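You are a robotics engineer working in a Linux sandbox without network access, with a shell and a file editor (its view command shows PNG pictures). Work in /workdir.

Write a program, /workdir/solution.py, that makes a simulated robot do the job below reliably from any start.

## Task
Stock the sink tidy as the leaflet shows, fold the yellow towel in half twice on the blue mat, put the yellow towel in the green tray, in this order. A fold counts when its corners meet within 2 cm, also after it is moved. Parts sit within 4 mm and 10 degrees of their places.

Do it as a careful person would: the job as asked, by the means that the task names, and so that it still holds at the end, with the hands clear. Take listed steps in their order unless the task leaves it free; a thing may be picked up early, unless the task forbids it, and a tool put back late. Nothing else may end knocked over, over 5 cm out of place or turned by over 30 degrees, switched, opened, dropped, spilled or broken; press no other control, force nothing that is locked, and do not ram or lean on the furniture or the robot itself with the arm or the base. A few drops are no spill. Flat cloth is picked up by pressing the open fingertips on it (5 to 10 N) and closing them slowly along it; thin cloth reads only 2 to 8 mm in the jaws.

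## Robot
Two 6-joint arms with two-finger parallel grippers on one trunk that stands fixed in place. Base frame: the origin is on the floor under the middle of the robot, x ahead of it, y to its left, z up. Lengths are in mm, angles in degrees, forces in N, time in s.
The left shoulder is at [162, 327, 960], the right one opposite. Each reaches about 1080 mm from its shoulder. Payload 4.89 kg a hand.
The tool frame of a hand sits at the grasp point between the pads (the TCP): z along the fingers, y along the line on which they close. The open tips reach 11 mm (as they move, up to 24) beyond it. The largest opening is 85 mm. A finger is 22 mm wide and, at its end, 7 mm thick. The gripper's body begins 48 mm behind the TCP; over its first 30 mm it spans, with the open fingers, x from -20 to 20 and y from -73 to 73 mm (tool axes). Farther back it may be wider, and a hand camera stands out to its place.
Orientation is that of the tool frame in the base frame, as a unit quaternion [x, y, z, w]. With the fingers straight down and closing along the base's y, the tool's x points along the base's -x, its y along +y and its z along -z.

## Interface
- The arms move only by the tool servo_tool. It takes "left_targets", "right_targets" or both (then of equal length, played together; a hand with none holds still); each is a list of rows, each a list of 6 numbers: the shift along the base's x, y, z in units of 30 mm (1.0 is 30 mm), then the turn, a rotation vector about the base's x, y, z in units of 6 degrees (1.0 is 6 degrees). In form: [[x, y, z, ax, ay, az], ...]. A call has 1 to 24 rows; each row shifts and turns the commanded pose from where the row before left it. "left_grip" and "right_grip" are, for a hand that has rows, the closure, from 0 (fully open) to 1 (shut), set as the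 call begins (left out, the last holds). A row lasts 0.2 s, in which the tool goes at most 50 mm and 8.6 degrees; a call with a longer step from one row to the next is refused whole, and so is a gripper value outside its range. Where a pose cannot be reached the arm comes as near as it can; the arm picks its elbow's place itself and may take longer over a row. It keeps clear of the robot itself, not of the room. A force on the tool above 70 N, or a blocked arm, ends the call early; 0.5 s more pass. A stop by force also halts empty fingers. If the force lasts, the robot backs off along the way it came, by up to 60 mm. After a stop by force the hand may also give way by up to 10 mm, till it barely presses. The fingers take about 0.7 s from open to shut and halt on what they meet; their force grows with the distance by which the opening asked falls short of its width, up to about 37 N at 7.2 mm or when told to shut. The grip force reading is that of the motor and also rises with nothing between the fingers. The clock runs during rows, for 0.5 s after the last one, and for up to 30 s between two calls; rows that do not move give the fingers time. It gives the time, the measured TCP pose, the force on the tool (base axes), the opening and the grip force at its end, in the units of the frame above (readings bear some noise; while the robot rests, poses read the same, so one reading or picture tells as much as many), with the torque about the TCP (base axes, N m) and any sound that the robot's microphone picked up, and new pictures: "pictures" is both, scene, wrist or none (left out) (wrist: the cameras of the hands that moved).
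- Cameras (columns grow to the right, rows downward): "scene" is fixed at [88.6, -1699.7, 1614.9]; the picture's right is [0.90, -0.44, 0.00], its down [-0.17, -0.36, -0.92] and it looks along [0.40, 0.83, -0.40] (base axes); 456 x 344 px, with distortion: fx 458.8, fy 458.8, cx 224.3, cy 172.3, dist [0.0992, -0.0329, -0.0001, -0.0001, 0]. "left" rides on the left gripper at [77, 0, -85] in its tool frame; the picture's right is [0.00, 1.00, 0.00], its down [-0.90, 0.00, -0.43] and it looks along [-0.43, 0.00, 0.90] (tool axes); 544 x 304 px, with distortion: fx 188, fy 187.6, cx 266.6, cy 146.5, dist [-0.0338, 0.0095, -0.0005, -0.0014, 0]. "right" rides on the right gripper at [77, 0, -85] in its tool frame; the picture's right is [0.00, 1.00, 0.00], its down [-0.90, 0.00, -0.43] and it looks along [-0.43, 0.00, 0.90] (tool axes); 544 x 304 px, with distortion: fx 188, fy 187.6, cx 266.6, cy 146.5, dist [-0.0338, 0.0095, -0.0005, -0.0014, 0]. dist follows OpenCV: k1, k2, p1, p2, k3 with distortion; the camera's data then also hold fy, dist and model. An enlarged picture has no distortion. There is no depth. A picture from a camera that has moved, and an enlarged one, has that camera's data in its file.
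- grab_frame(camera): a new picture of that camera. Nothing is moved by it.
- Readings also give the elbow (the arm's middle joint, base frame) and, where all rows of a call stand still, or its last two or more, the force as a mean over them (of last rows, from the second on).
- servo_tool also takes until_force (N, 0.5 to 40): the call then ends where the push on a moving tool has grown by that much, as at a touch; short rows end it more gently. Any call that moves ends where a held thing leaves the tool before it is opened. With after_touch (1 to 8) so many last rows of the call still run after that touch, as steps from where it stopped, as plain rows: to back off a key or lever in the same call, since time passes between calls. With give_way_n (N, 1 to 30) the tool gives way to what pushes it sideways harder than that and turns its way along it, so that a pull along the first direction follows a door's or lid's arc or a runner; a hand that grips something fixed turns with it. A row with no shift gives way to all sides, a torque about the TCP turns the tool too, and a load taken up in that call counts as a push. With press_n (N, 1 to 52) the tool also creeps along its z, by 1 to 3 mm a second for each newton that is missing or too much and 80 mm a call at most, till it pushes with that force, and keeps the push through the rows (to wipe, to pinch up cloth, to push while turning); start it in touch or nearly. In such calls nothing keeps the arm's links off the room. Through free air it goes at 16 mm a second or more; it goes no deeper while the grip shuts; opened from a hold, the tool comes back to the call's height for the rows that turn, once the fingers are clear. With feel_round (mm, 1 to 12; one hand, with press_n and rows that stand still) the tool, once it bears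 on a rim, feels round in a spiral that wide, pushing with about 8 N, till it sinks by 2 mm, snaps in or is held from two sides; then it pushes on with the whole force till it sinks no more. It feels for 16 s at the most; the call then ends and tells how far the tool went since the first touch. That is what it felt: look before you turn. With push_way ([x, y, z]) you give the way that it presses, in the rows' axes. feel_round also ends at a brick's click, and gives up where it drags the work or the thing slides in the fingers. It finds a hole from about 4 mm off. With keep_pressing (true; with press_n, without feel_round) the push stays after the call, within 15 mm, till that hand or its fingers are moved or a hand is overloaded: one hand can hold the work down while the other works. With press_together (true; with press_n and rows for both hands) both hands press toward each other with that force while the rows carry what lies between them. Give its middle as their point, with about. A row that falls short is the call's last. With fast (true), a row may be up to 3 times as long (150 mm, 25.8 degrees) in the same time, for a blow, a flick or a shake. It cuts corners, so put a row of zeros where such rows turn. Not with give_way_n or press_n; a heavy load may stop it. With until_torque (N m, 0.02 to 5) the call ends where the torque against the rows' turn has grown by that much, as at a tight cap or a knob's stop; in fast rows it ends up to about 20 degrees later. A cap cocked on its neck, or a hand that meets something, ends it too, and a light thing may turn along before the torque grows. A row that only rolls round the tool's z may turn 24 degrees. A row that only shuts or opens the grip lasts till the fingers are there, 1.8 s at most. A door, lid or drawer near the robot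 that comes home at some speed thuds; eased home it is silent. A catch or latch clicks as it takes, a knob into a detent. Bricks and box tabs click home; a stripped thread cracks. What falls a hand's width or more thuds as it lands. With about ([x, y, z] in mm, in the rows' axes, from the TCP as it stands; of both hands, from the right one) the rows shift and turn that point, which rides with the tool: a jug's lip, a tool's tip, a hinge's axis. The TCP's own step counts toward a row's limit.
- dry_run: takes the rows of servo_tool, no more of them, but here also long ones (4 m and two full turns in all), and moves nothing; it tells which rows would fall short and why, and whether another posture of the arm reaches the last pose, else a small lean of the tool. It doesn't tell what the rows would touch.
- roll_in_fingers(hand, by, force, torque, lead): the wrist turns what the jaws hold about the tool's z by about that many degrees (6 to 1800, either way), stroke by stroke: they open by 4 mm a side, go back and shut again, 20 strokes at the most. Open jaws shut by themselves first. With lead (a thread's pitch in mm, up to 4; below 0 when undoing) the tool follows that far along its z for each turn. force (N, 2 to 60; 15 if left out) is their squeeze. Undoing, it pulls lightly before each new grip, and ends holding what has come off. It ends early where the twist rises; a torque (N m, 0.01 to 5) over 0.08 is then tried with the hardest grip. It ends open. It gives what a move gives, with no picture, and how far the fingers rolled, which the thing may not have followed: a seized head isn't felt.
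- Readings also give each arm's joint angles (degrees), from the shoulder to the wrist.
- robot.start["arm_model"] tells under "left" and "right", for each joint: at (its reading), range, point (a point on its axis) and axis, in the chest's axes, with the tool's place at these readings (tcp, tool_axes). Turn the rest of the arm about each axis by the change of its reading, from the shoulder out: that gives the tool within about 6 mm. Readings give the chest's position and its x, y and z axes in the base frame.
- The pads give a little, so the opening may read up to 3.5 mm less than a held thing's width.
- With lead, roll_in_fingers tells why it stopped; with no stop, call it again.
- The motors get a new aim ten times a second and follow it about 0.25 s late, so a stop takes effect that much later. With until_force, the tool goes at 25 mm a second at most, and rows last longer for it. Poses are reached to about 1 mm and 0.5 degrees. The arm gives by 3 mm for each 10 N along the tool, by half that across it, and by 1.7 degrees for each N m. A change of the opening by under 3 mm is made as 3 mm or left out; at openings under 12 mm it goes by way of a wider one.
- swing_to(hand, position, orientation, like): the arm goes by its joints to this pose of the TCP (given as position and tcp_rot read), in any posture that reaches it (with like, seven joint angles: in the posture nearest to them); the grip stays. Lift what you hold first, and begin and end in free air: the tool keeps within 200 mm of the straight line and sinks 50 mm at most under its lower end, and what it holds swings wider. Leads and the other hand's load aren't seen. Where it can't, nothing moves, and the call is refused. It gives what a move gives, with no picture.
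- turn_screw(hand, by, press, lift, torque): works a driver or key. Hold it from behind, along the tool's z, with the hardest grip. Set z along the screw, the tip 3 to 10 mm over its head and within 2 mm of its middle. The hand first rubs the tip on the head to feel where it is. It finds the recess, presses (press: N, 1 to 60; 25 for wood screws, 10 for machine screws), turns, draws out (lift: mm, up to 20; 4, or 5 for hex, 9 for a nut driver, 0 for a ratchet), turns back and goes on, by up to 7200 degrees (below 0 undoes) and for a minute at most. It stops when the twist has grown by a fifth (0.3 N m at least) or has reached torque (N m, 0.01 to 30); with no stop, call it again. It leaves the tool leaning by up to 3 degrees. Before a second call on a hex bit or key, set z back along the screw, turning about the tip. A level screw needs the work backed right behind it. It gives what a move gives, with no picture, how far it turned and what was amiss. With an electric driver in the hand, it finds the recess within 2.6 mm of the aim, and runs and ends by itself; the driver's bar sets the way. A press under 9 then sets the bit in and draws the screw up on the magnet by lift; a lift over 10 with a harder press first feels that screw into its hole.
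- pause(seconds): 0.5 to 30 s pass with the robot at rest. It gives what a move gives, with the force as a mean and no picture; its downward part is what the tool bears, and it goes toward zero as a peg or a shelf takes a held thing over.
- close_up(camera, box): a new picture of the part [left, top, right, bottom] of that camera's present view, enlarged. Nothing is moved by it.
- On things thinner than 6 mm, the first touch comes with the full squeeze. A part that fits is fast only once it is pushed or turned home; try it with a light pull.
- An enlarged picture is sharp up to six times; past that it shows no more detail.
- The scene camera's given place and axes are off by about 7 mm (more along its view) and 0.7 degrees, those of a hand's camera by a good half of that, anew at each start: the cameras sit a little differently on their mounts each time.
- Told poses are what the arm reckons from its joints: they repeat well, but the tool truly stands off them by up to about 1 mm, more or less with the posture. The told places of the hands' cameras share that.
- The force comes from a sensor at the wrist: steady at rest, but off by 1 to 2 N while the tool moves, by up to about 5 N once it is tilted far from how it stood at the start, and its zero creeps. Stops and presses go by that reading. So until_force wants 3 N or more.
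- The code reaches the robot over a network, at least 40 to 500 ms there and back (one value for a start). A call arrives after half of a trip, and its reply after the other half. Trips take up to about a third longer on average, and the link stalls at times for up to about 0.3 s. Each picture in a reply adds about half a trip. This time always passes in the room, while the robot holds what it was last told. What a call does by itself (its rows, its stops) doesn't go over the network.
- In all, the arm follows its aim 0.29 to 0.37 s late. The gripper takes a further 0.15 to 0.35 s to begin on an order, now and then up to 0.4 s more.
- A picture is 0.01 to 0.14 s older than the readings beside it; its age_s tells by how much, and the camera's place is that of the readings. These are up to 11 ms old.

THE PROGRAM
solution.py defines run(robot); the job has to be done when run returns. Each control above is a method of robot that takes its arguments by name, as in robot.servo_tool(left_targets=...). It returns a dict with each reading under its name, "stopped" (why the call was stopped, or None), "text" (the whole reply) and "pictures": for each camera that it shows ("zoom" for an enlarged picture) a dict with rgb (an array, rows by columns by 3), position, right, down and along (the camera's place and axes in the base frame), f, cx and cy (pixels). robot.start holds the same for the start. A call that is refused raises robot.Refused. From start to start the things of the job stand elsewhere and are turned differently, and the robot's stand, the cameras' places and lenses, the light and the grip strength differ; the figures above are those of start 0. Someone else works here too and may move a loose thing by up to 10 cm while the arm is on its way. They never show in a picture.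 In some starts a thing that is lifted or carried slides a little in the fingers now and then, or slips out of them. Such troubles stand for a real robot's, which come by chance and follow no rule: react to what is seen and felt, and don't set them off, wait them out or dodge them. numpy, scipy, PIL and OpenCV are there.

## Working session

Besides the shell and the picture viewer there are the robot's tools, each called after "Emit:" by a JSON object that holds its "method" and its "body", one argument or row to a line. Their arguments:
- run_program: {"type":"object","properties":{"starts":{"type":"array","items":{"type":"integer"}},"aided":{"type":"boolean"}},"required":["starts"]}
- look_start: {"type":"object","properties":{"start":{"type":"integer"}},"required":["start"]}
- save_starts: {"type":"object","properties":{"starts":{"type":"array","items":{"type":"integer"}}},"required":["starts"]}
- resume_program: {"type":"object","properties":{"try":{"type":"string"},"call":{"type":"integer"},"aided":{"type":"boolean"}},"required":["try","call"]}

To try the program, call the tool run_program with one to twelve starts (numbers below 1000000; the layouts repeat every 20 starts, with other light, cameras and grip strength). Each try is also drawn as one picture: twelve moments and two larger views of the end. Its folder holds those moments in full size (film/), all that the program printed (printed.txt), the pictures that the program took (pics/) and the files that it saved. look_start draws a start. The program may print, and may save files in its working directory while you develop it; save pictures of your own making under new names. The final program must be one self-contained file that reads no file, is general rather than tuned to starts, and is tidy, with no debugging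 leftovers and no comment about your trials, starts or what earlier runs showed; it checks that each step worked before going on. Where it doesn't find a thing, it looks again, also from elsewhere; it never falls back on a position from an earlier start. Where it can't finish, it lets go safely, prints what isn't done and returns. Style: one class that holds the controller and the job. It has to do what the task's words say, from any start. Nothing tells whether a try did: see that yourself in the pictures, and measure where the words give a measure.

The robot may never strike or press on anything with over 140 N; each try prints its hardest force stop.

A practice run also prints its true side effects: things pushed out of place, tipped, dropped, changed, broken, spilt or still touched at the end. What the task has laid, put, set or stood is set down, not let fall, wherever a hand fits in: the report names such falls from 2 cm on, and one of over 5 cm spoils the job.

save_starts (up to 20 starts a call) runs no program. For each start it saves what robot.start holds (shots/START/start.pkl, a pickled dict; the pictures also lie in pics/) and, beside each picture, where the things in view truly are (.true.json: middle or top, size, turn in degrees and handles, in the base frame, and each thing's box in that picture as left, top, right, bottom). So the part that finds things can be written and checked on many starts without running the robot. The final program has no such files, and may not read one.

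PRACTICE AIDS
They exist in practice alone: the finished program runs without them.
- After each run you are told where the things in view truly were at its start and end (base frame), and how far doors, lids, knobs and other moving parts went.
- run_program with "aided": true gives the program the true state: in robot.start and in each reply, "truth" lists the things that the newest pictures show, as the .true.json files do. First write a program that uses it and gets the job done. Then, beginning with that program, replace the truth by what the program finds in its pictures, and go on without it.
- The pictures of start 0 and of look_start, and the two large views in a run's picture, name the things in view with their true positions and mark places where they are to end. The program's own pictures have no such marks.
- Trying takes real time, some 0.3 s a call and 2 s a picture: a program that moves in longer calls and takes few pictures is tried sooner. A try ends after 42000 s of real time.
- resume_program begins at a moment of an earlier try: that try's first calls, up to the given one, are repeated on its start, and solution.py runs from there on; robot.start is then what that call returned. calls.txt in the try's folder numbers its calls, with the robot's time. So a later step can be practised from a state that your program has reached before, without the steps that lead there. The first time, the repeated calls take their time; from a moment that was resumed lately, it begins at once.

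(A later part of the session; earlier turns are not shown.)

```bash
cd /workdir; ls runs | tail -5; cat src/job.py; cat src/cloth.py
```

```text
062_start311
062_start313
062_start315
062_start316
062_start318
from tidy import *
from cloth import *


class Job:
    """Stocks the sink tidy, folds the towel twice and lays it into the green tray."""

    def __init__(self, robot):
        self.robot, self.state = robot, dict(robot.start)
        self.mounts = {hand: (np.zeros(4), -1) for hand in HANDS}
        self.gains, self.blocks, self.parts, self.homes = {}, {}, {}, {}
        self.origin = self.back = self.aside = self.lane = self.tidy = None

    def give_up(self):
        """Sets down whatever the hands hold, and takes them clear."""
        hands = [hand for hand in HANDS if self.holds([hand]) and self.state[hand + "_grasp_force"] > 3]
        if hands:
            self.move({hand: [np.r_[self.where(hand)[:2], TABLE + 25, self.where(hand)[3:]]] for hand in hands}, step=12, until_force=6)
            self.let_go(hands, min(85, max(self.state[hand + "_finger_gap"] for hand in hands) + 25))
        for hand in HANDS:
            self.park(hand)

    def work(self):
        steps = [("finding the things", self.survey), ("stocking the sink tidy", self.stock_tidy),
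                 ("folding the towel", self.fold_towel), ("putting the towel into the green tray", self.put_in_tray)]
        try:
            while steps:
                steps[0][1]()
                del steps[0]
        except (Trouble, self.robot.Refused) as trouble:
            print(f"Not done: {', '.join(name for name, _ in steps)} ({trouble}).")
        try:
            self.give_up()
        except (Trouble, self.robot.Refused) as trouble:
            print(f"The hands could not be taken clear ({trouble}).")
import itertools
from sight import *

WIDTH, LENGTH = 290.0, 392.0
DEPTH = 275.0
LAYER = 1.06
BRINK = -18.5
JUT = 34.0
HEM, CREASE = (1, 42), (2, 50)
SLANT = 13.2
DRAW = 372.0
FREE = 375.0


class Cloth:
    @staticmethod
    def grid(middle, half, z):
        x, y = np.meshgrid(*(np.arange(-half, half + 1.0) + value for value in middle))
        return np.dstack([x, y, 0 * x + z])

    def top_view(self, picture, middle, half, z=TABLE + 2):
        """The mat about a spot as seen from above, a pixel a millimetre: how surely each point shows the towel,
        shows the bare table, and shows one of the towel's white lines."""
        grid = self.grid(middle, half, z)
        pixels = self.project(picture, grid)
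        rgb = self.sample(picture["rgb"].astype(np.float32), pixels)
        red, green, blue = cv2.split(rgb * self.gains[picture["hand"]] + 6)
        clear = self.sample(picture["clear"], pixels) > 0.99
        warmth, depth = (red - blue) / (red + blue), (grid[..., :2] - self.origin) @ self.back
        redness, on_mat = (red - green) / np.maximum(green - blue, 8), depth > 3
        yellow = (red > 0.9 * green) & np.where(on_mat, (green > 1.42 * blue) & (redness < 0.72), (green > 1.8 * blue) & (redness < 0.55))
        glare = (rgb[..., :2].min(-1) > 205) & (rgb[..., 2] < rgb[..., 0] + 4) & (depth < 415) & (on_mat | (redness < 0.3))
        labels = cv2.connectedComponents(cv2.morphologyEx((yellow | glare).astype(np.uint8), cv2.MORPH_OPEN, np.ones((3, 3))))[1]
        solid = (labels > 0) & (np.bincount(labels.ravel(), yellow.ravel()) > 30)[labels]
        near = cv2.morphologyEx(solid.astype(np.uint8), cv2.MORPH_CLOSE, cv2.getStructuringElement(cv2.MORPH_ELLIPSE, (21, 21))) > 0
        towel = clear & (solid | near & ((warmth > 0.02) | (rgb.min(-1) > 235)))
        full = cv2.dilate(warmth * solid, np.ones((13, 13)))
        stripe = np.clip(2.5 * (1 - warmth / np.maximum(full, 0.1)) - 0.5, 0, 1) * towel
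        return np.dstack([towel, clear & ~towel, stripe]).astype(np.float32)

    def find_corners(self, picture, middle, half):
        """The towel's corners that lie flat and free on the table, best first, as (score, [x, y, first, second]):
        the towel lies anticlockwise from the first edge's bearing to the second's. A true corner is sharp and
        shows a plain square within two white lines."""
        layers = self.top_view(picture, middle, half)
        towel, bare, stripe = cv2.split(cv2.GaussianBlur(layers, (0, 0), 1.0))
        share = cv2.filter2D(layers[..., 0], -1, cv2.getStructuringElement(cv2.MORPH_ELLIPSE, (37, 37)) / 1030)
        run = np.arange(3.0, 32, 2)
        square = np.stack(np.meshgrid(run[1:9], run[1:9]), -1).reshape(-1, 2)

        def mean(layer, points, places):
            places = np.atleast_2d(places)
            edges = self.heading(places[:, 2:]).transpose(1, 2, 0)
            return self.sample(layer, places[:, None, :2] + np.asarray(points) @ edges).mean(1)

        def beside(off):
            return np.c_[run, off + 0 * run], np.c_[off + 0 * run, run]

        found = []
        grid = np.stack(np.meshgrid(*[np.linspace(-1, 1, 5)] * 4), -1).reshape(-1, 4) * [1, 1, 2.5, 2.5]
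        for contour in cv2.findContours(layers[..., 0].astype(np.uint8), cv2.RETR_EXTERNAL, cv2.CHAIN_APPROX_NONE)[0]:
            rim = contour[:, 0]
            shares = share[rim[:, 1], rim[:, 0]]
            lowest = np.min([np.roll(shares, k) for k in range(-8, 9)], 0)
            for k in np.flatnonzero((shares == lowest) & (shares < 0.4) & (len(rim) > 150)):
                inward = self.bearing(rim[(k + 20) % len(rim)] + rim[k - 20] - 2.0 * rim[k])
                place = np.r_[rim[k], inward - 43, inward + 43]
                for span in (5, 2.5, 1.2, 0.6):
                    tries = place + span * grid
                    fits = mean(towel, np.vstack(beside(1.5)), tries) + mean(bare, np.vstack(beside(-1.5)), tries) - 1
                    fits -= np.maximum(np.abs(tries[:, 3] - tries[:, 2] - 86) - 6, 0) / 80
                    place = tries[np.argmax(fits)]
                lines = np.max([[mean(stripe, line, place)[0] for line in beside(off)] for off in range(24, 37)], 0)
                faults = 3 * mean(stripe, square, place) + 1.5 - mean(bare, np.vstack(beside(-8)), place)
                faults -= mean(towel, [(2, 2), (1.5, 4), (4, 1.5)], place) / 2
                found.append((fits.max() + lines.mean() / 2 + lines.min() / 2 - faults[0], place + [*(middle - half), 0, 0]))
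        found.sort(key=lambda corner: -corner[0])
        return [(score, place) for k, (score, place) in enumerate(found)
                if all(np.linalg.norm((place - better)[:2]) > 10 for _, better in found[:k])]

    def look_down(self, hand, middle, reach):
        return self.look(hand, self.ring(TABLE, reach) + [*middle, 0])

    def find_outlines(self, hand, middle, reach, whole=False):
        """The outlines of the towel's pieces about a spot, as a hand's camera shows them, the largest first. A whole
        outline also runs along what hides the towel."""
        towel, bare, _ = cv2.split(self.top_view(self.look_down(hand, middle, reach), middle, reach))
        contours = cv2.findContours(towel.astype(np.uint8), cv2.RETR_EXTERNAL, cv2.CHAIN_APPROX_NONE)[0]
        rims = [contour[:, 0] for contour in sorted(contours, key=cv2.contourArea, reverse=True)] or [np.zeros((0, 2), int)]
        bare = cv2.dilate(bare, np.ones((3, 3))) > 0
        return [rim[whole | bare[rim[:, 1], rim[:, 0]]] + middle - reach for rim in rims]

    def tips_of(self, rim, chord):
        """The tips of an outline, sharpest first, as (point, bearing into the cloth, angle)."""
        first, second = (np.degrees(np.arctan2(*(np.roll(rim, step, 0) - rim).T[::-1])) for step in (chord, -chord))
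        angle = (second - first) % 360
        sharp = (angle > 24) & (angle < 122) & (angle == np.min([np.roll(angle, k) for k in range(-10, 11)], 0))
        tips = []
        for k in np.flatnonzero(sharp & (len(rim) > 4 * chord)):
            close, inward = np.roll(rim, 8 - k, 0)[:17], first[k] + angle[k] / 2
            tips.append((close[np.argmin(close @ self.heading(inward))], inward, angle[k]))
        return sorted(tips, key=lambda tip: tip[2])

    def find_tip(self, hand, near, way, reach=40, chord=22):
        """The tip of the towel, within reach of a spot, that points along `way` and sticks out farthest, or None."""
        tips = [tip for rim in self.find_outlines(hand, near, reach + 35, True) if len(rim) for tip in self.tips_of(rim, chord)
                if np.linalg.norm(tip[0] - near) < reach and self.unit(way) @ self.heading(tip[1]) < -0.5]
        return max(tips, key=lambda tip: tip[0] @ way, default=None)

    def look_over(self, hand, middle, height):
        self.park(OTHER[hand])
        self.view(hand, middle, height, self.near_turn(self.bearing(self.aside), 0, 180))

    def find_brink(self, hand):
        """Sights the front edges of the mat and the table from close by."""
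        def put(points, tries):
            return self.placed(points, np.c_[self.spot(0) + tries[:, :1] * self.back, self.bearing(self.back) + tries[:, 1]])

        outline = self.lines(*[[(depth, -170, TABLE), (depth, 170, TABLE)] for depth in (0, BRINK)], pitch=4)
        self.park(OTHER[hand])
        self.view(hand, self.spot(65), 90, self.near_turn(self.bearing(self.back), 10, 180))
        self.calibrate(hand)
        (shift, turn), _ = self.snap(self.look(hand), outline, put, np.zeros(2), (18, 2))
        front, self.back = self.spot(shift), self.heading(self.bearing(self.back) + turn)
        self.aside = self.left_of(self.back)
        self.origin = front - self.lane * self.aside

    def depth(self, point):
        return (point[..., :2] - self.origin) @ self.back

    def find_tray(self, hand):
        """Sights the green tray from above."""
        middle = self.blocks["green tray"][0]
        self.look_over(hand, middle, 280)
        picture = self.look(hand)
        filled = self.tint(picture, ["green", "moss"])
        green = np.min([self.sample(filled, self.project(picture, self.grid(middle, 300, TABLE + z))) for z in (10, 28)], 0)
        box = self.patch(green > 0.5, self.grid(middle, 300, 0), 20000)
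        if box is None:
            raise Trouble("the green tray was not found")
        self.blocks["green tray"] = (*box, TABLE + 28)

    @staticmethod
    def near_turn(angle, near, period=360):
        return near + (angle - near + period / 2) % period - period / 2

    def spot(self, depth, across=0.0):
        """A point of the mat: so far behind its front edge, and so far to the left of the free lane's middle."""
        return self.origin + depth * self.back + (self.lane + across) * self.aside

    def find_lane(self, corners, depth=0.0, slant=0.0):
        """Chooses the strip of the mat to work on: near both arms, and so that an outline with these corners (back,
        left, up), turned and set so far back, is clear of the trays and what stands on them."""
        self.lane, lanes = 0.0, np.arange(-330, 331, 3.0)
        rim = self.placed(self.lines([*corners, corners[0]], pitch=15)[0], [*self.spot(depth), self.bearing(self.back) + slant])
        rims = rim + TABLE * UP + lanes[:, None, None] * np.r_[self.aside, 0]
        away = np.linalg.norm(rims.mean(1)[:, :2] - (600, -80), axis=1)
        self.lane = lanes[np.argmin(away / 5 - np.minimum(self.distance(rims).min(1), 30))]

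    def over(self, depth, across, height, yaw, lean=(0.0, 0.0)):
        return self.pose(self.spot(depth, across), TABLE + height, yaw, lean), None

    @staticmethod
    def tilt(layers, gap):
        """The roll at which one finger stands on so many layers of cloth, and the other on the mat."""
        return np.degrees(np.arcsin(layers * LAYER / (gap + 7)))

    def pinch_poses(self, grips, kind, flip):
        """The poses at which pinches begin, pitched as far as it takes to keep all their stages in reach."""
        (layers, opening), wishes, rolls = kind, {}, {}
        first = self.tilt(layers, opening)
        for hand, (point, inward, yaw) in grips.items():
            rolls[hand] = first if inward @ (point - [60, 420 * SIDE[hand]]) > 0 else self.tilt(layers, 16) + 2
            wishes[hand] = self.pose(point + inward * opening / 2, TABLE + 1, yaw, inward * rolls[hand]), self.heading(yaw)
        poses = self.fit(wishes, opening, flip)
        for hand, q in poses.items():
            pitch = q[4:] @ wishes[hand][1]
            q += np.r_[wishes[hand][1] * np.clip(pitch / 1.5, -8, 8), 11 * abs(np.sin(np.radians(pitch))), 0, (first - rolls[hand]) * grips[hand][1]]
        return poses

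    def load(self, hand):
        return np.r_[self.state[hand + "_ft_force"], self.state[hand + "_wrist_torque"]]

    def pinch(self, grips, kind):
        """Pinches up cloth for {hand: (where the outer finger sets down, the way to the inner one, yaw)}. The inner
        finger pins the layers while the outer one slides on the mat and arches them; the torque tells whether
        both bear. Returns whether each hand holds cloth."""
        def imbalance(hand):
            (x, y), load = grips[hand][1], self.load(hand) - free[hand]
            lever = (1000 * load[3:5] @ [y, -x] - TIP * load[:2] @ [x, y]) / max(load[2], 3)
            return np.clip(lever / (self.state[hand + "_finger_gap"] / 2 + 3.5), -1, 1) - 0.2

        def stroke(gap, shift, rolls):
            count, order = max(1, int(shift / 2.5)), {}
            for hand, (_, (x, y), _) in grips.items():
                row = np.r_[np.array([x, y, 0]) * (shift - TIP * np.radians(rolls(hand))) / 30, np.array([y, -x, 0]) * rolls(hand) / 6]
                order.update({hand + "_targets": [(row / count).tolist()] * count + STILL * 2, hand + "_grip": 1 - gap / 85})
            self.must(self.servo(press_n=10, **order)["stopped"])

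        (layers, opening), poses = kind, self.pinch_poses(grips, kind, False)
        gaps = np.linspace(opening, 16, round((opening - 4) / 12))
        for hand in sorted(poses, key=lambda hand: np.linalg.norm((self.where(hand) - poses[hand])[:2])):
            self.travel(hand, poses[hand] + [0, 0, 50, 0, 0, 0], gaps[0], TABLE + 80)
        self.must(self.move({hand: [q + [0, 0, 18, 0, 0, 0]] for hand, q in poses.items()}, step=18, rest=2))
        free = {hand: self.load(hand) for hand in grips}
        self.must(self.move({hand: [q + [0, 0, 6, 0, 0, 0], q] for hand, q in poses.items()}, step=18))
        stroke(gaps[0], 0, lambda hand: self.tilt(layers, gaps[0]) - self.where(hand)[4:] @ grips[hand][1])
        for _ in range(5):
            if all(abs(imbalance(hand)) < 0.35 and self.load(hand)[2] - free[hand][2] > 6 for hand in grips):
                break
            stroke(gaps[0], 0, lambda hand: imbalance(hand) * (0.3 + abs(imbalance(hand)) / 2))
        for before, gap in zip(gaps, gaps[1:]):
            stroke(gap, (before - gap) / 2 + 5 * (gap == gaps[-1]),
                   lambda hand: self.tilt(layers, gap) - self.tilt(layers, before) + imbalance(hand) / 2)
        stroke(0, 0, lambda hand: 2)
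        self.move({hand: [self.where(hand) + [0, 0, 4, 0, 0, 0]] for hand in grips}, gap=0, rest=2)
        return self.holds(grips, layers)

    def holds(self, hands, least=0.5):
        return all(self.state[hand + "_finger_gap"] > least for hand in hands)
< truncated lines 262-452 >
...  self.near_turn(self.bearing(out) + 90, yaws[hand], 180)) for hand, point in ends.items()}

        def place(target):
            goal, _, faces = self.facing(target, -out)
            turn = self.near_turn(self.bearing(-faces) - self.bearing(out), 0)
            sides = {hand: (q[:2] - middle) @ self.left_of(out) for hand, q in now.items()}
            return {hand: self.pose(goal + self.left_of(-faces) * (sides[hand] + np.sign(sides[hand]) * slack / 2), TABLE, q[3] + turn,
                                    self.heading(q[3] + turn) * (q[4:] @ self.heading(q[3]))) for hand, q in now.items()}, faces

        for _ in range(3):
            yaws = self.hover(grips(dict.fromkeys(HANDS, 0)), HEM, flip=True)
            ends = {hand: end[0] if end else ends[hand] for hand, end in self.sight_ends(ends, way).items()}
            if self.pinch(grips(yaws), HEM):
                (middle, length, out), now = self.facing(ends, way), {hand: self.where(hand) for hand in HANDS}
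                slack = np.clip(width - length, 1, 10)
                self.glide({hand: np.r_[q[:2], TABLE, q[3:]] for hand, q in now.items()}, -out, [(5, 50)], step=24)
                return place
            self.let_go(HANDS, way=way)
        raise Trouble("the towel's edge was not gripped at both ends")

    def release(self, poses, way, height=13):
        """Lets go of a held edge, and strokes its curl out along `way` as far as these poses."""
        self.jaws(poses, 28)
        self.must(self.follow([{hand: (q + [*way * ahead, up, 0, 0, 0], None) for hand, q in poses.items()}
                               for ahead, up in ((-4, height), (6, 50), (6, 90))], step=15))

    def land(self, poses, way, inset):
        """Brings the held edge down on the one that faces `way`, and lets go."""
        self.glide(poses, way, [(-inset - 8, 27), (-inset, 13)], step=16, rest=1)
        self.release(poses, way)

    def draw_up(self, poses, way, length):
        """Hangs the held towel down before the table, and draws it up over the edge till its lower end lies flat
        at these poses."""
        brink = np.mean([self.depth(q) for q in poses.values()]) - BRINK
        clear = max(self.depth(q) for q in poses.values()) + 70
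        self.glide(poses, way, [(clear - 150, 260), (clear - 50, 375), (clear, 380)], step=36, rest=3)
        self.glide(poses, way, [(clear, 290), (clear - 60, 275), (brink - 135, 235), (brink - 220, 160), (brink - 268, 70),
                                (-length, 45)], step=30)

    def shove(self, hand, point, shift):
        """Slides the folded towel: the shut fingers glide on the mat and push at a point of its closed edge."""
        way = self.unit(shift)
        start = self.fit({hand: (self.pose(point - 17 * way, TABLE + 2, self.bearing(way) + 90), self.left_of(way))}, 0, True)[hand]
        start[2] += 11 * np.sin(np.radians(np.hypot(*start[4:])))
        end = start + [*shift, 0, 0, 0, 0]
        self.travel(hand, start + [0, 0, 40, 0, 0, 0], 0, TABLE + 70)
        self.must(self.move({hand: [start + [0, 0, 12, 0, 0, 0], start]}, step=16))
        self.must(self.move({hand: [start, start, end + [*(10 * way), 0, 0, 0, 0]]}, step=8, rest=1, press_n=4, push_way=[0, 0, -1]))
        self.must(self.move({hand: [end + [0, 0, 5, 0, 0, 0], end + [0, 0, 70, 0, 0, 0]]}, step=24))

    def jut_out(self, hand, middle, side, enough):
        """Slides the folded towel by its back edge till its front corner on that side leads and juts out far enough
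        over the table's edge. Returns its corners, with that one where it would lie if it did not droop."""
        slant, length = SLANT, None
        for _ in range(5):
            rim, corners, _ = self.find_quad(hand, middle, slant)
            middle, edge = sum(corners.values()) / 4, corners[1, -side] - corners[1, side]
            slant = self.near_turn(self.bearing(edge) - self.bearing(self.aside), 0, 180)
            ahead = corners[-1, side] - corners[1, side]
            length = length or np.linalg.norm(ahead)
            corners[-1, side] += self.heading(self.bearing(-self.back) + slant) * (length - np.linalg.norm(ahead))
            lack = self.depth(corners[-1, side]) - BRINK + JUT
            if lack < JUT - enough:
                return corners
            room = self.distance(np.c_[np.linspace(corners[-1, side], corners[1, side], 9), np.zeros(9)]).min()
            turn = np.clip((8 - side * slant) / 20, 0, 1)
            point = corners[1, side] + edge / 2 + turn * (27 * self.unit(edge) - edge / 2)
            shift = side * self.aside * min(0.4 * lack * turn, room - 10) - self.back * lack
            self.shove(hand, rim[np.argmin(np.linalg.norm(rim - point, axis=1))], shift)
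            middle -= lack / 2 * self.back
        raise Trouble("the towel could not be slid to the table's edge")

    def scoop_pose(self, corner, inward, yaw, opening):
        """The pose at which the lower of the open fingers lies under a corner that juts out over the table's edge."""
        (cos, sin), oblique = self.heading(52), abs(inward @ self.aside)
        half, short = opening / 2, 13 * (opening / 85) ** 2
        point = corner + (20 + 8 * (oblique < 0.8)) * inward
        spare = BRINK - 5 - 11 * oblique - self.depth(point)
        point += self.back * min(14, spare) if oblique > 0.8 else inward * min(0, spare) / (inward @ self.back)
        return self.pose(point + inward * (half * cos + short * sin), TABLE - 1 + half * sin - short * cos, yaw, 52 * inward)

    def scoop(self, hand, goal, opening):
        """Takes all layers of a jutting corner by their faces: the lower finger comes up under it, and the jaws
        shut. Returns the spot of the lying cloth that the fingertips hold."""
        inward = self.unit(goal[4:])
        away, low = -36 * inward - 8 * self.back, 16 - 0.79 * opening
        self.travel(hand, goal + [*away, 50, 0, 0, 0], opening, TABLE + 70)
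        self.must(self.move({hand: [goal + [*away, -10, 0, 0, 0], goal + [*away, low, 0, 0, 0], goal + [0, 0, low, 0, 0, 0]]}, step=14))
        self.must(self.move({hand: [goal]}, step=10, rest=1))
        self.jaws([hand], 0, rows=3)
        if not self.holds([hand], 1.0):
            raise Trouble("the towel's corner was not gripped")
        return goal[:2] - 2 * inward

    def flatten(self):
        """Lays the towel out anew, from one end and then from the other, till its back edge lies flat and free.
        Returns that edge's ends."""
        for _ in range(3):
            _, corners, flaws = self.find_quad("right", self.spot(170))
            ends = self.by_hand(corners[1, 1], corners[1, -1])
            if abs(self.facing(ends, self.back)[1] - WIDTH) < 13 and max(flaws[1, 1], flaws[1, -1]) < 14:
                return ends
            poses, way = self.take_edge(ends, self.back)(self.edge(28))
            self.draw_up(poses, way, DRAW - 25)
            self.glide(poses, way, [(-270, 70), (-190, 24)], step=36)
            self.let_go(HANDS, way=-way)
            corners = self.find_quad("right", self.spot(170))[1]
            self.lay_forward(self.take_edge(self.by_hand(corners[-1, 1], corners[-1, -1]), way, WIDTH)(self.edge(DEPTH))[0])
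        raise Trouble("the towel does not lie flat")

    def sight_tail(self, tail, way):
        """The ends of the towel's lower edge that is to lie at `tail`, from what of it is not over the brink, and
        the flaw of its inner corner."""
        outer, inner = sorted(HANDS, key=lambda hand: self.depth(tail[hand]))
        along = self.unit(tail[outer] - tail[inner])
        rim = self.find_outlines(inner, tail[inner] + 45 * along, 115)[0]
        corner, flaw = self.square_corner(rim, way, -along)
        rim = np.vstack([rim, self.find_outlines(outer, tail[outer] - 80 * along, 105)[0]])
        ahead, run = np.array([way, along]) @ (rim[self.depth(rim) > BRINK - 18] - corner).T
        hem = (run > 100) & (run < WIDTH - 30) & (np.abs(ahead) < 5 + run / 8)
        slope = np.median(ahead[hem] / run[hem]) if hem.sum() > 20 else 0
        return {inner: corner, outer: corner + WIDTH * (along + slope * way) + 4 * way}, flaw

    def fold_once(self, ends):
        """Hangs the towel from the ends of its back edge, draws it up till its lower end lies at the front, aslant
        and with the left corner jutting out, and turns the held edge over onto that."""
        place = self.take_edge(ends, self.back, WIDTH)
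        depth, half = BRINK - JUT + WIDTH / 2 * self.heading(SLANT)[1], WIDTH / 2
        self.find_lane([(0, -half, 0), (0, half + 19, 0), (200, half + 19, 0), (200, half, 0), (DRAW + 10, half, 45),
                        (DRAW + 10, -half, 45), (200, -half, 0)], depth, SLANT)
        tail, more = self.edge(depth, SLANT), -np.inf
        outer, inner = sorted(HANDS, key=lambda hand: self.depth(tail[hand]))
        poses, way = place(tail)
        arch, extra = [(-305, 115), (-232, 165), (-150, 105), (-108, 77)], 0
        for attempt in range(6):
            if more <= 0:
                self.draw_up(poses, way, DRAW + extra)
            else:
                self.glide(poses, way, [*arch[-2::-1], (-DRAW - extra, 45)], step=26)
            self.glide(poses, way, arch, step=26, rest=1)
            seen, flaw = self.sight_tail(tail, way)
            ahead = {hand: (seen[hand] - tail[hand]) @ way for hand in HANDS}
            more = 0.6 * ahead[outer] + 0.4 * ahead[inner] if flaw < 16 or attempt > 2 else 0
            if 0 < abs(more) < 7:
                poses, way = place(seen)
                for hand, q in poses.items():
                    q[:2] -= way * np.clip(FREE - DRAW - extra - ahead[hand], -6, 35)
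                self.glide(poses, way, [(-75, 55)], step=20)
                return self.land(poses, way, HEM[1] - 8)
            extra = np.clip(extra + more, -60, 25)
        raise Trouble("the towel's lower half did not lie flat")

    def fold_twice(self):
        """Turns one half of the doubled towel over onto the other: one hand scoops up the open corner, and the
        other pinches the closed one."""
        kind = CREASE
        front = "right" if self.back[1] > 0.5 else "left"
        rear = OTHER[front]
        corners = self.jut_out(rear, self.spot(60, 20), 1, 18)
        held, far = ({front: corners[-1, j], rear: corners[1, j]} for j in (1, -1))
        way = self.facing(held, -self.aside)[2]
        along = self.unit(held[rear] - held[front])
        yaws = {hand: self.near_turn(self.bearing(way) + 90, self.azimuth(hand, held[hand]), 180) for hand in HANDS}
        self.park(rear)
        for skew in (0, 10, 20, 30):
            goal = self.scoop_pose(held[front], self.heading(self.bearing(way) + skew), yaws[front] + skew, 56)
            balls, radii, _ = self.arm(front, goal - [*(36 * way), 28, 0, 0, 0], 56)
            if (self.distance(balls) - radii).min() > 5:
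                break
        spots, yaws[front] = {front: self.scoop(front, goal, 56)}, goal[3]
        for _ in range(3):
            yaw = self.hover({rear: (held[rear] - 4 * way - 20 * along, way, yaws[rear])}, kind, flip=True)[rear]
            held[rear] = (self.find_end(rear, held[rear], -way, along, 30) or [held[rear]])[0]
            if self.pinch({rear: (held[rear] - 4 * way - 20 * along, way, yaw)}, kind):
                break
            self.let_go([rear], way=-way)
        else:
            raise Trouble("the towel's closed corner was not gripped")
        spots[rear], yaws[rear] = held[rear] + (kind[1] - 8) * way - 20 * along, yaw
        offsets = {hand: np.array([way, along]) @ (spots[hand] - held[hand]) - (0, 3 * (hand == front)) for hand in HANDS}

        def over(ends, share, height):
            """The hands' poses at a share of their way to the mirror images of their spots at these ends."""
            edge = self.unit(ends[rear] - ends[front])
            out = self.facing(ends, way)[2]
            turn = self.near_turn(self.bearing(out) - self.bearing(way), 0)
            return {hand: self.pose(spots[hand] + share * (ends[hand] + offsets[hand] @ [-out, edge] - spots[hand]), TABLE + height,
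                                    yaws[hand] + share * (turn - 2 * skew * (hand == front))) for hand in HANDS}

        self.must(self.follow([{hand: (q, None) for hand, q in over(far, share, height).items()}
                               for share, height in ((0.06, 40), (0.27, 74), (0.57, 83), (0.8, 57))], step=22, rest=1))
        inset = kind[1] - 8
        self.land({hand: q + [*way * inset, 0, 0, 0, 0] for hand, q in over(far, 1, 0).items()}, way, inset)

    def plan_carry(self, hand, side, flip):
        """The bearing of the folded towel's diagonal in the tray, and the place of its open corner."""
        middle, angle = self.blocks["green tray"][:2]
        plans = []
        for turn, skew, shift in itertools.product((0, 180), (0, -8, 8), (0, -12, 12)):
            diagonal = self.near_turn(angle, self.bearing(self.back), 180) + 36.5 * side * (2 * flip - 1) + 180 * flip + turn + skew
            poses = [self.pose(middle + self.heading(diagonal) * (ahead + shift), TABLE + z, self.near_turn(diagonal - 90, 0, 180))
                     for ahead, z in ((130, 225), (-80, 45))]
            cost = sum(self.options(hand, q)[1][0] for q in poses) + turn / 12 + 2 * abs(skew) + abs(shift)
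            plans.append((cost, diagonal, tuple(middle + self.heading(diagonal) * (shift - 122))))
        _, diagonal, end = min(plans)
        return diagonal, np.array(end)

    def put_in_tray(self):
        """Scoops up the four corners together and lays the hanging towel into the green tray."""
        hand, side = "right", -1
        self.find_tray(hand)
        flip, opening = self.variant
        diagonal, end = self.plan_carry(hand, side, flip)
        corners = self.jut_out(hand, self.spot(90, -50), side, 27)
        corner = corners[-1, side]
        inward = self.unit(corners[1, -side] - corner)
        turn = self.near_turn(diagonal - self.bearing(inward) + 180 * flip, 0)
        yaw = self.near_turn(self.bearing(inward) - 90, self.azimuth(hand, corner) - turn / 2, 180)
        spot = self.scoop(hand, self.scoop_pose(corner, inward, yaw, opening), opening)
        inset = (spot - corner) @ inward
        self.glide({hand: self.pose(spot, TABLE, yaw)}, inward, [(14, 70), (45, 150), (90, 240)], step=26)
        self.blocks["green tray"] = (*self.blocks["green tray"][:3], FOOT)
        way = -self.heading(diagonal)
        self.lay({hand: self.pose(end - inset * way, FOOT + 6, yaw + turn)}, way, 245 - inset)
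        self.release({hand: self.pose(end - 22 * way, FOOT, yaw + turn)}, way, 18)
        self.find_quad(hand, self.blocks["green tray"][0])

    def fold_towel(self):
        self.find_lane([(0, -WIDTH / 2, 0), (0, WIDTH / 2 + 12, 0), (DEPTH, WIDTH / 2 + 12, 0), (DEPTH, -WIDTH / 2, 0)])
        self.spread_out()
        self.fold_once(self.flatten())
        self.fold_twice()
```

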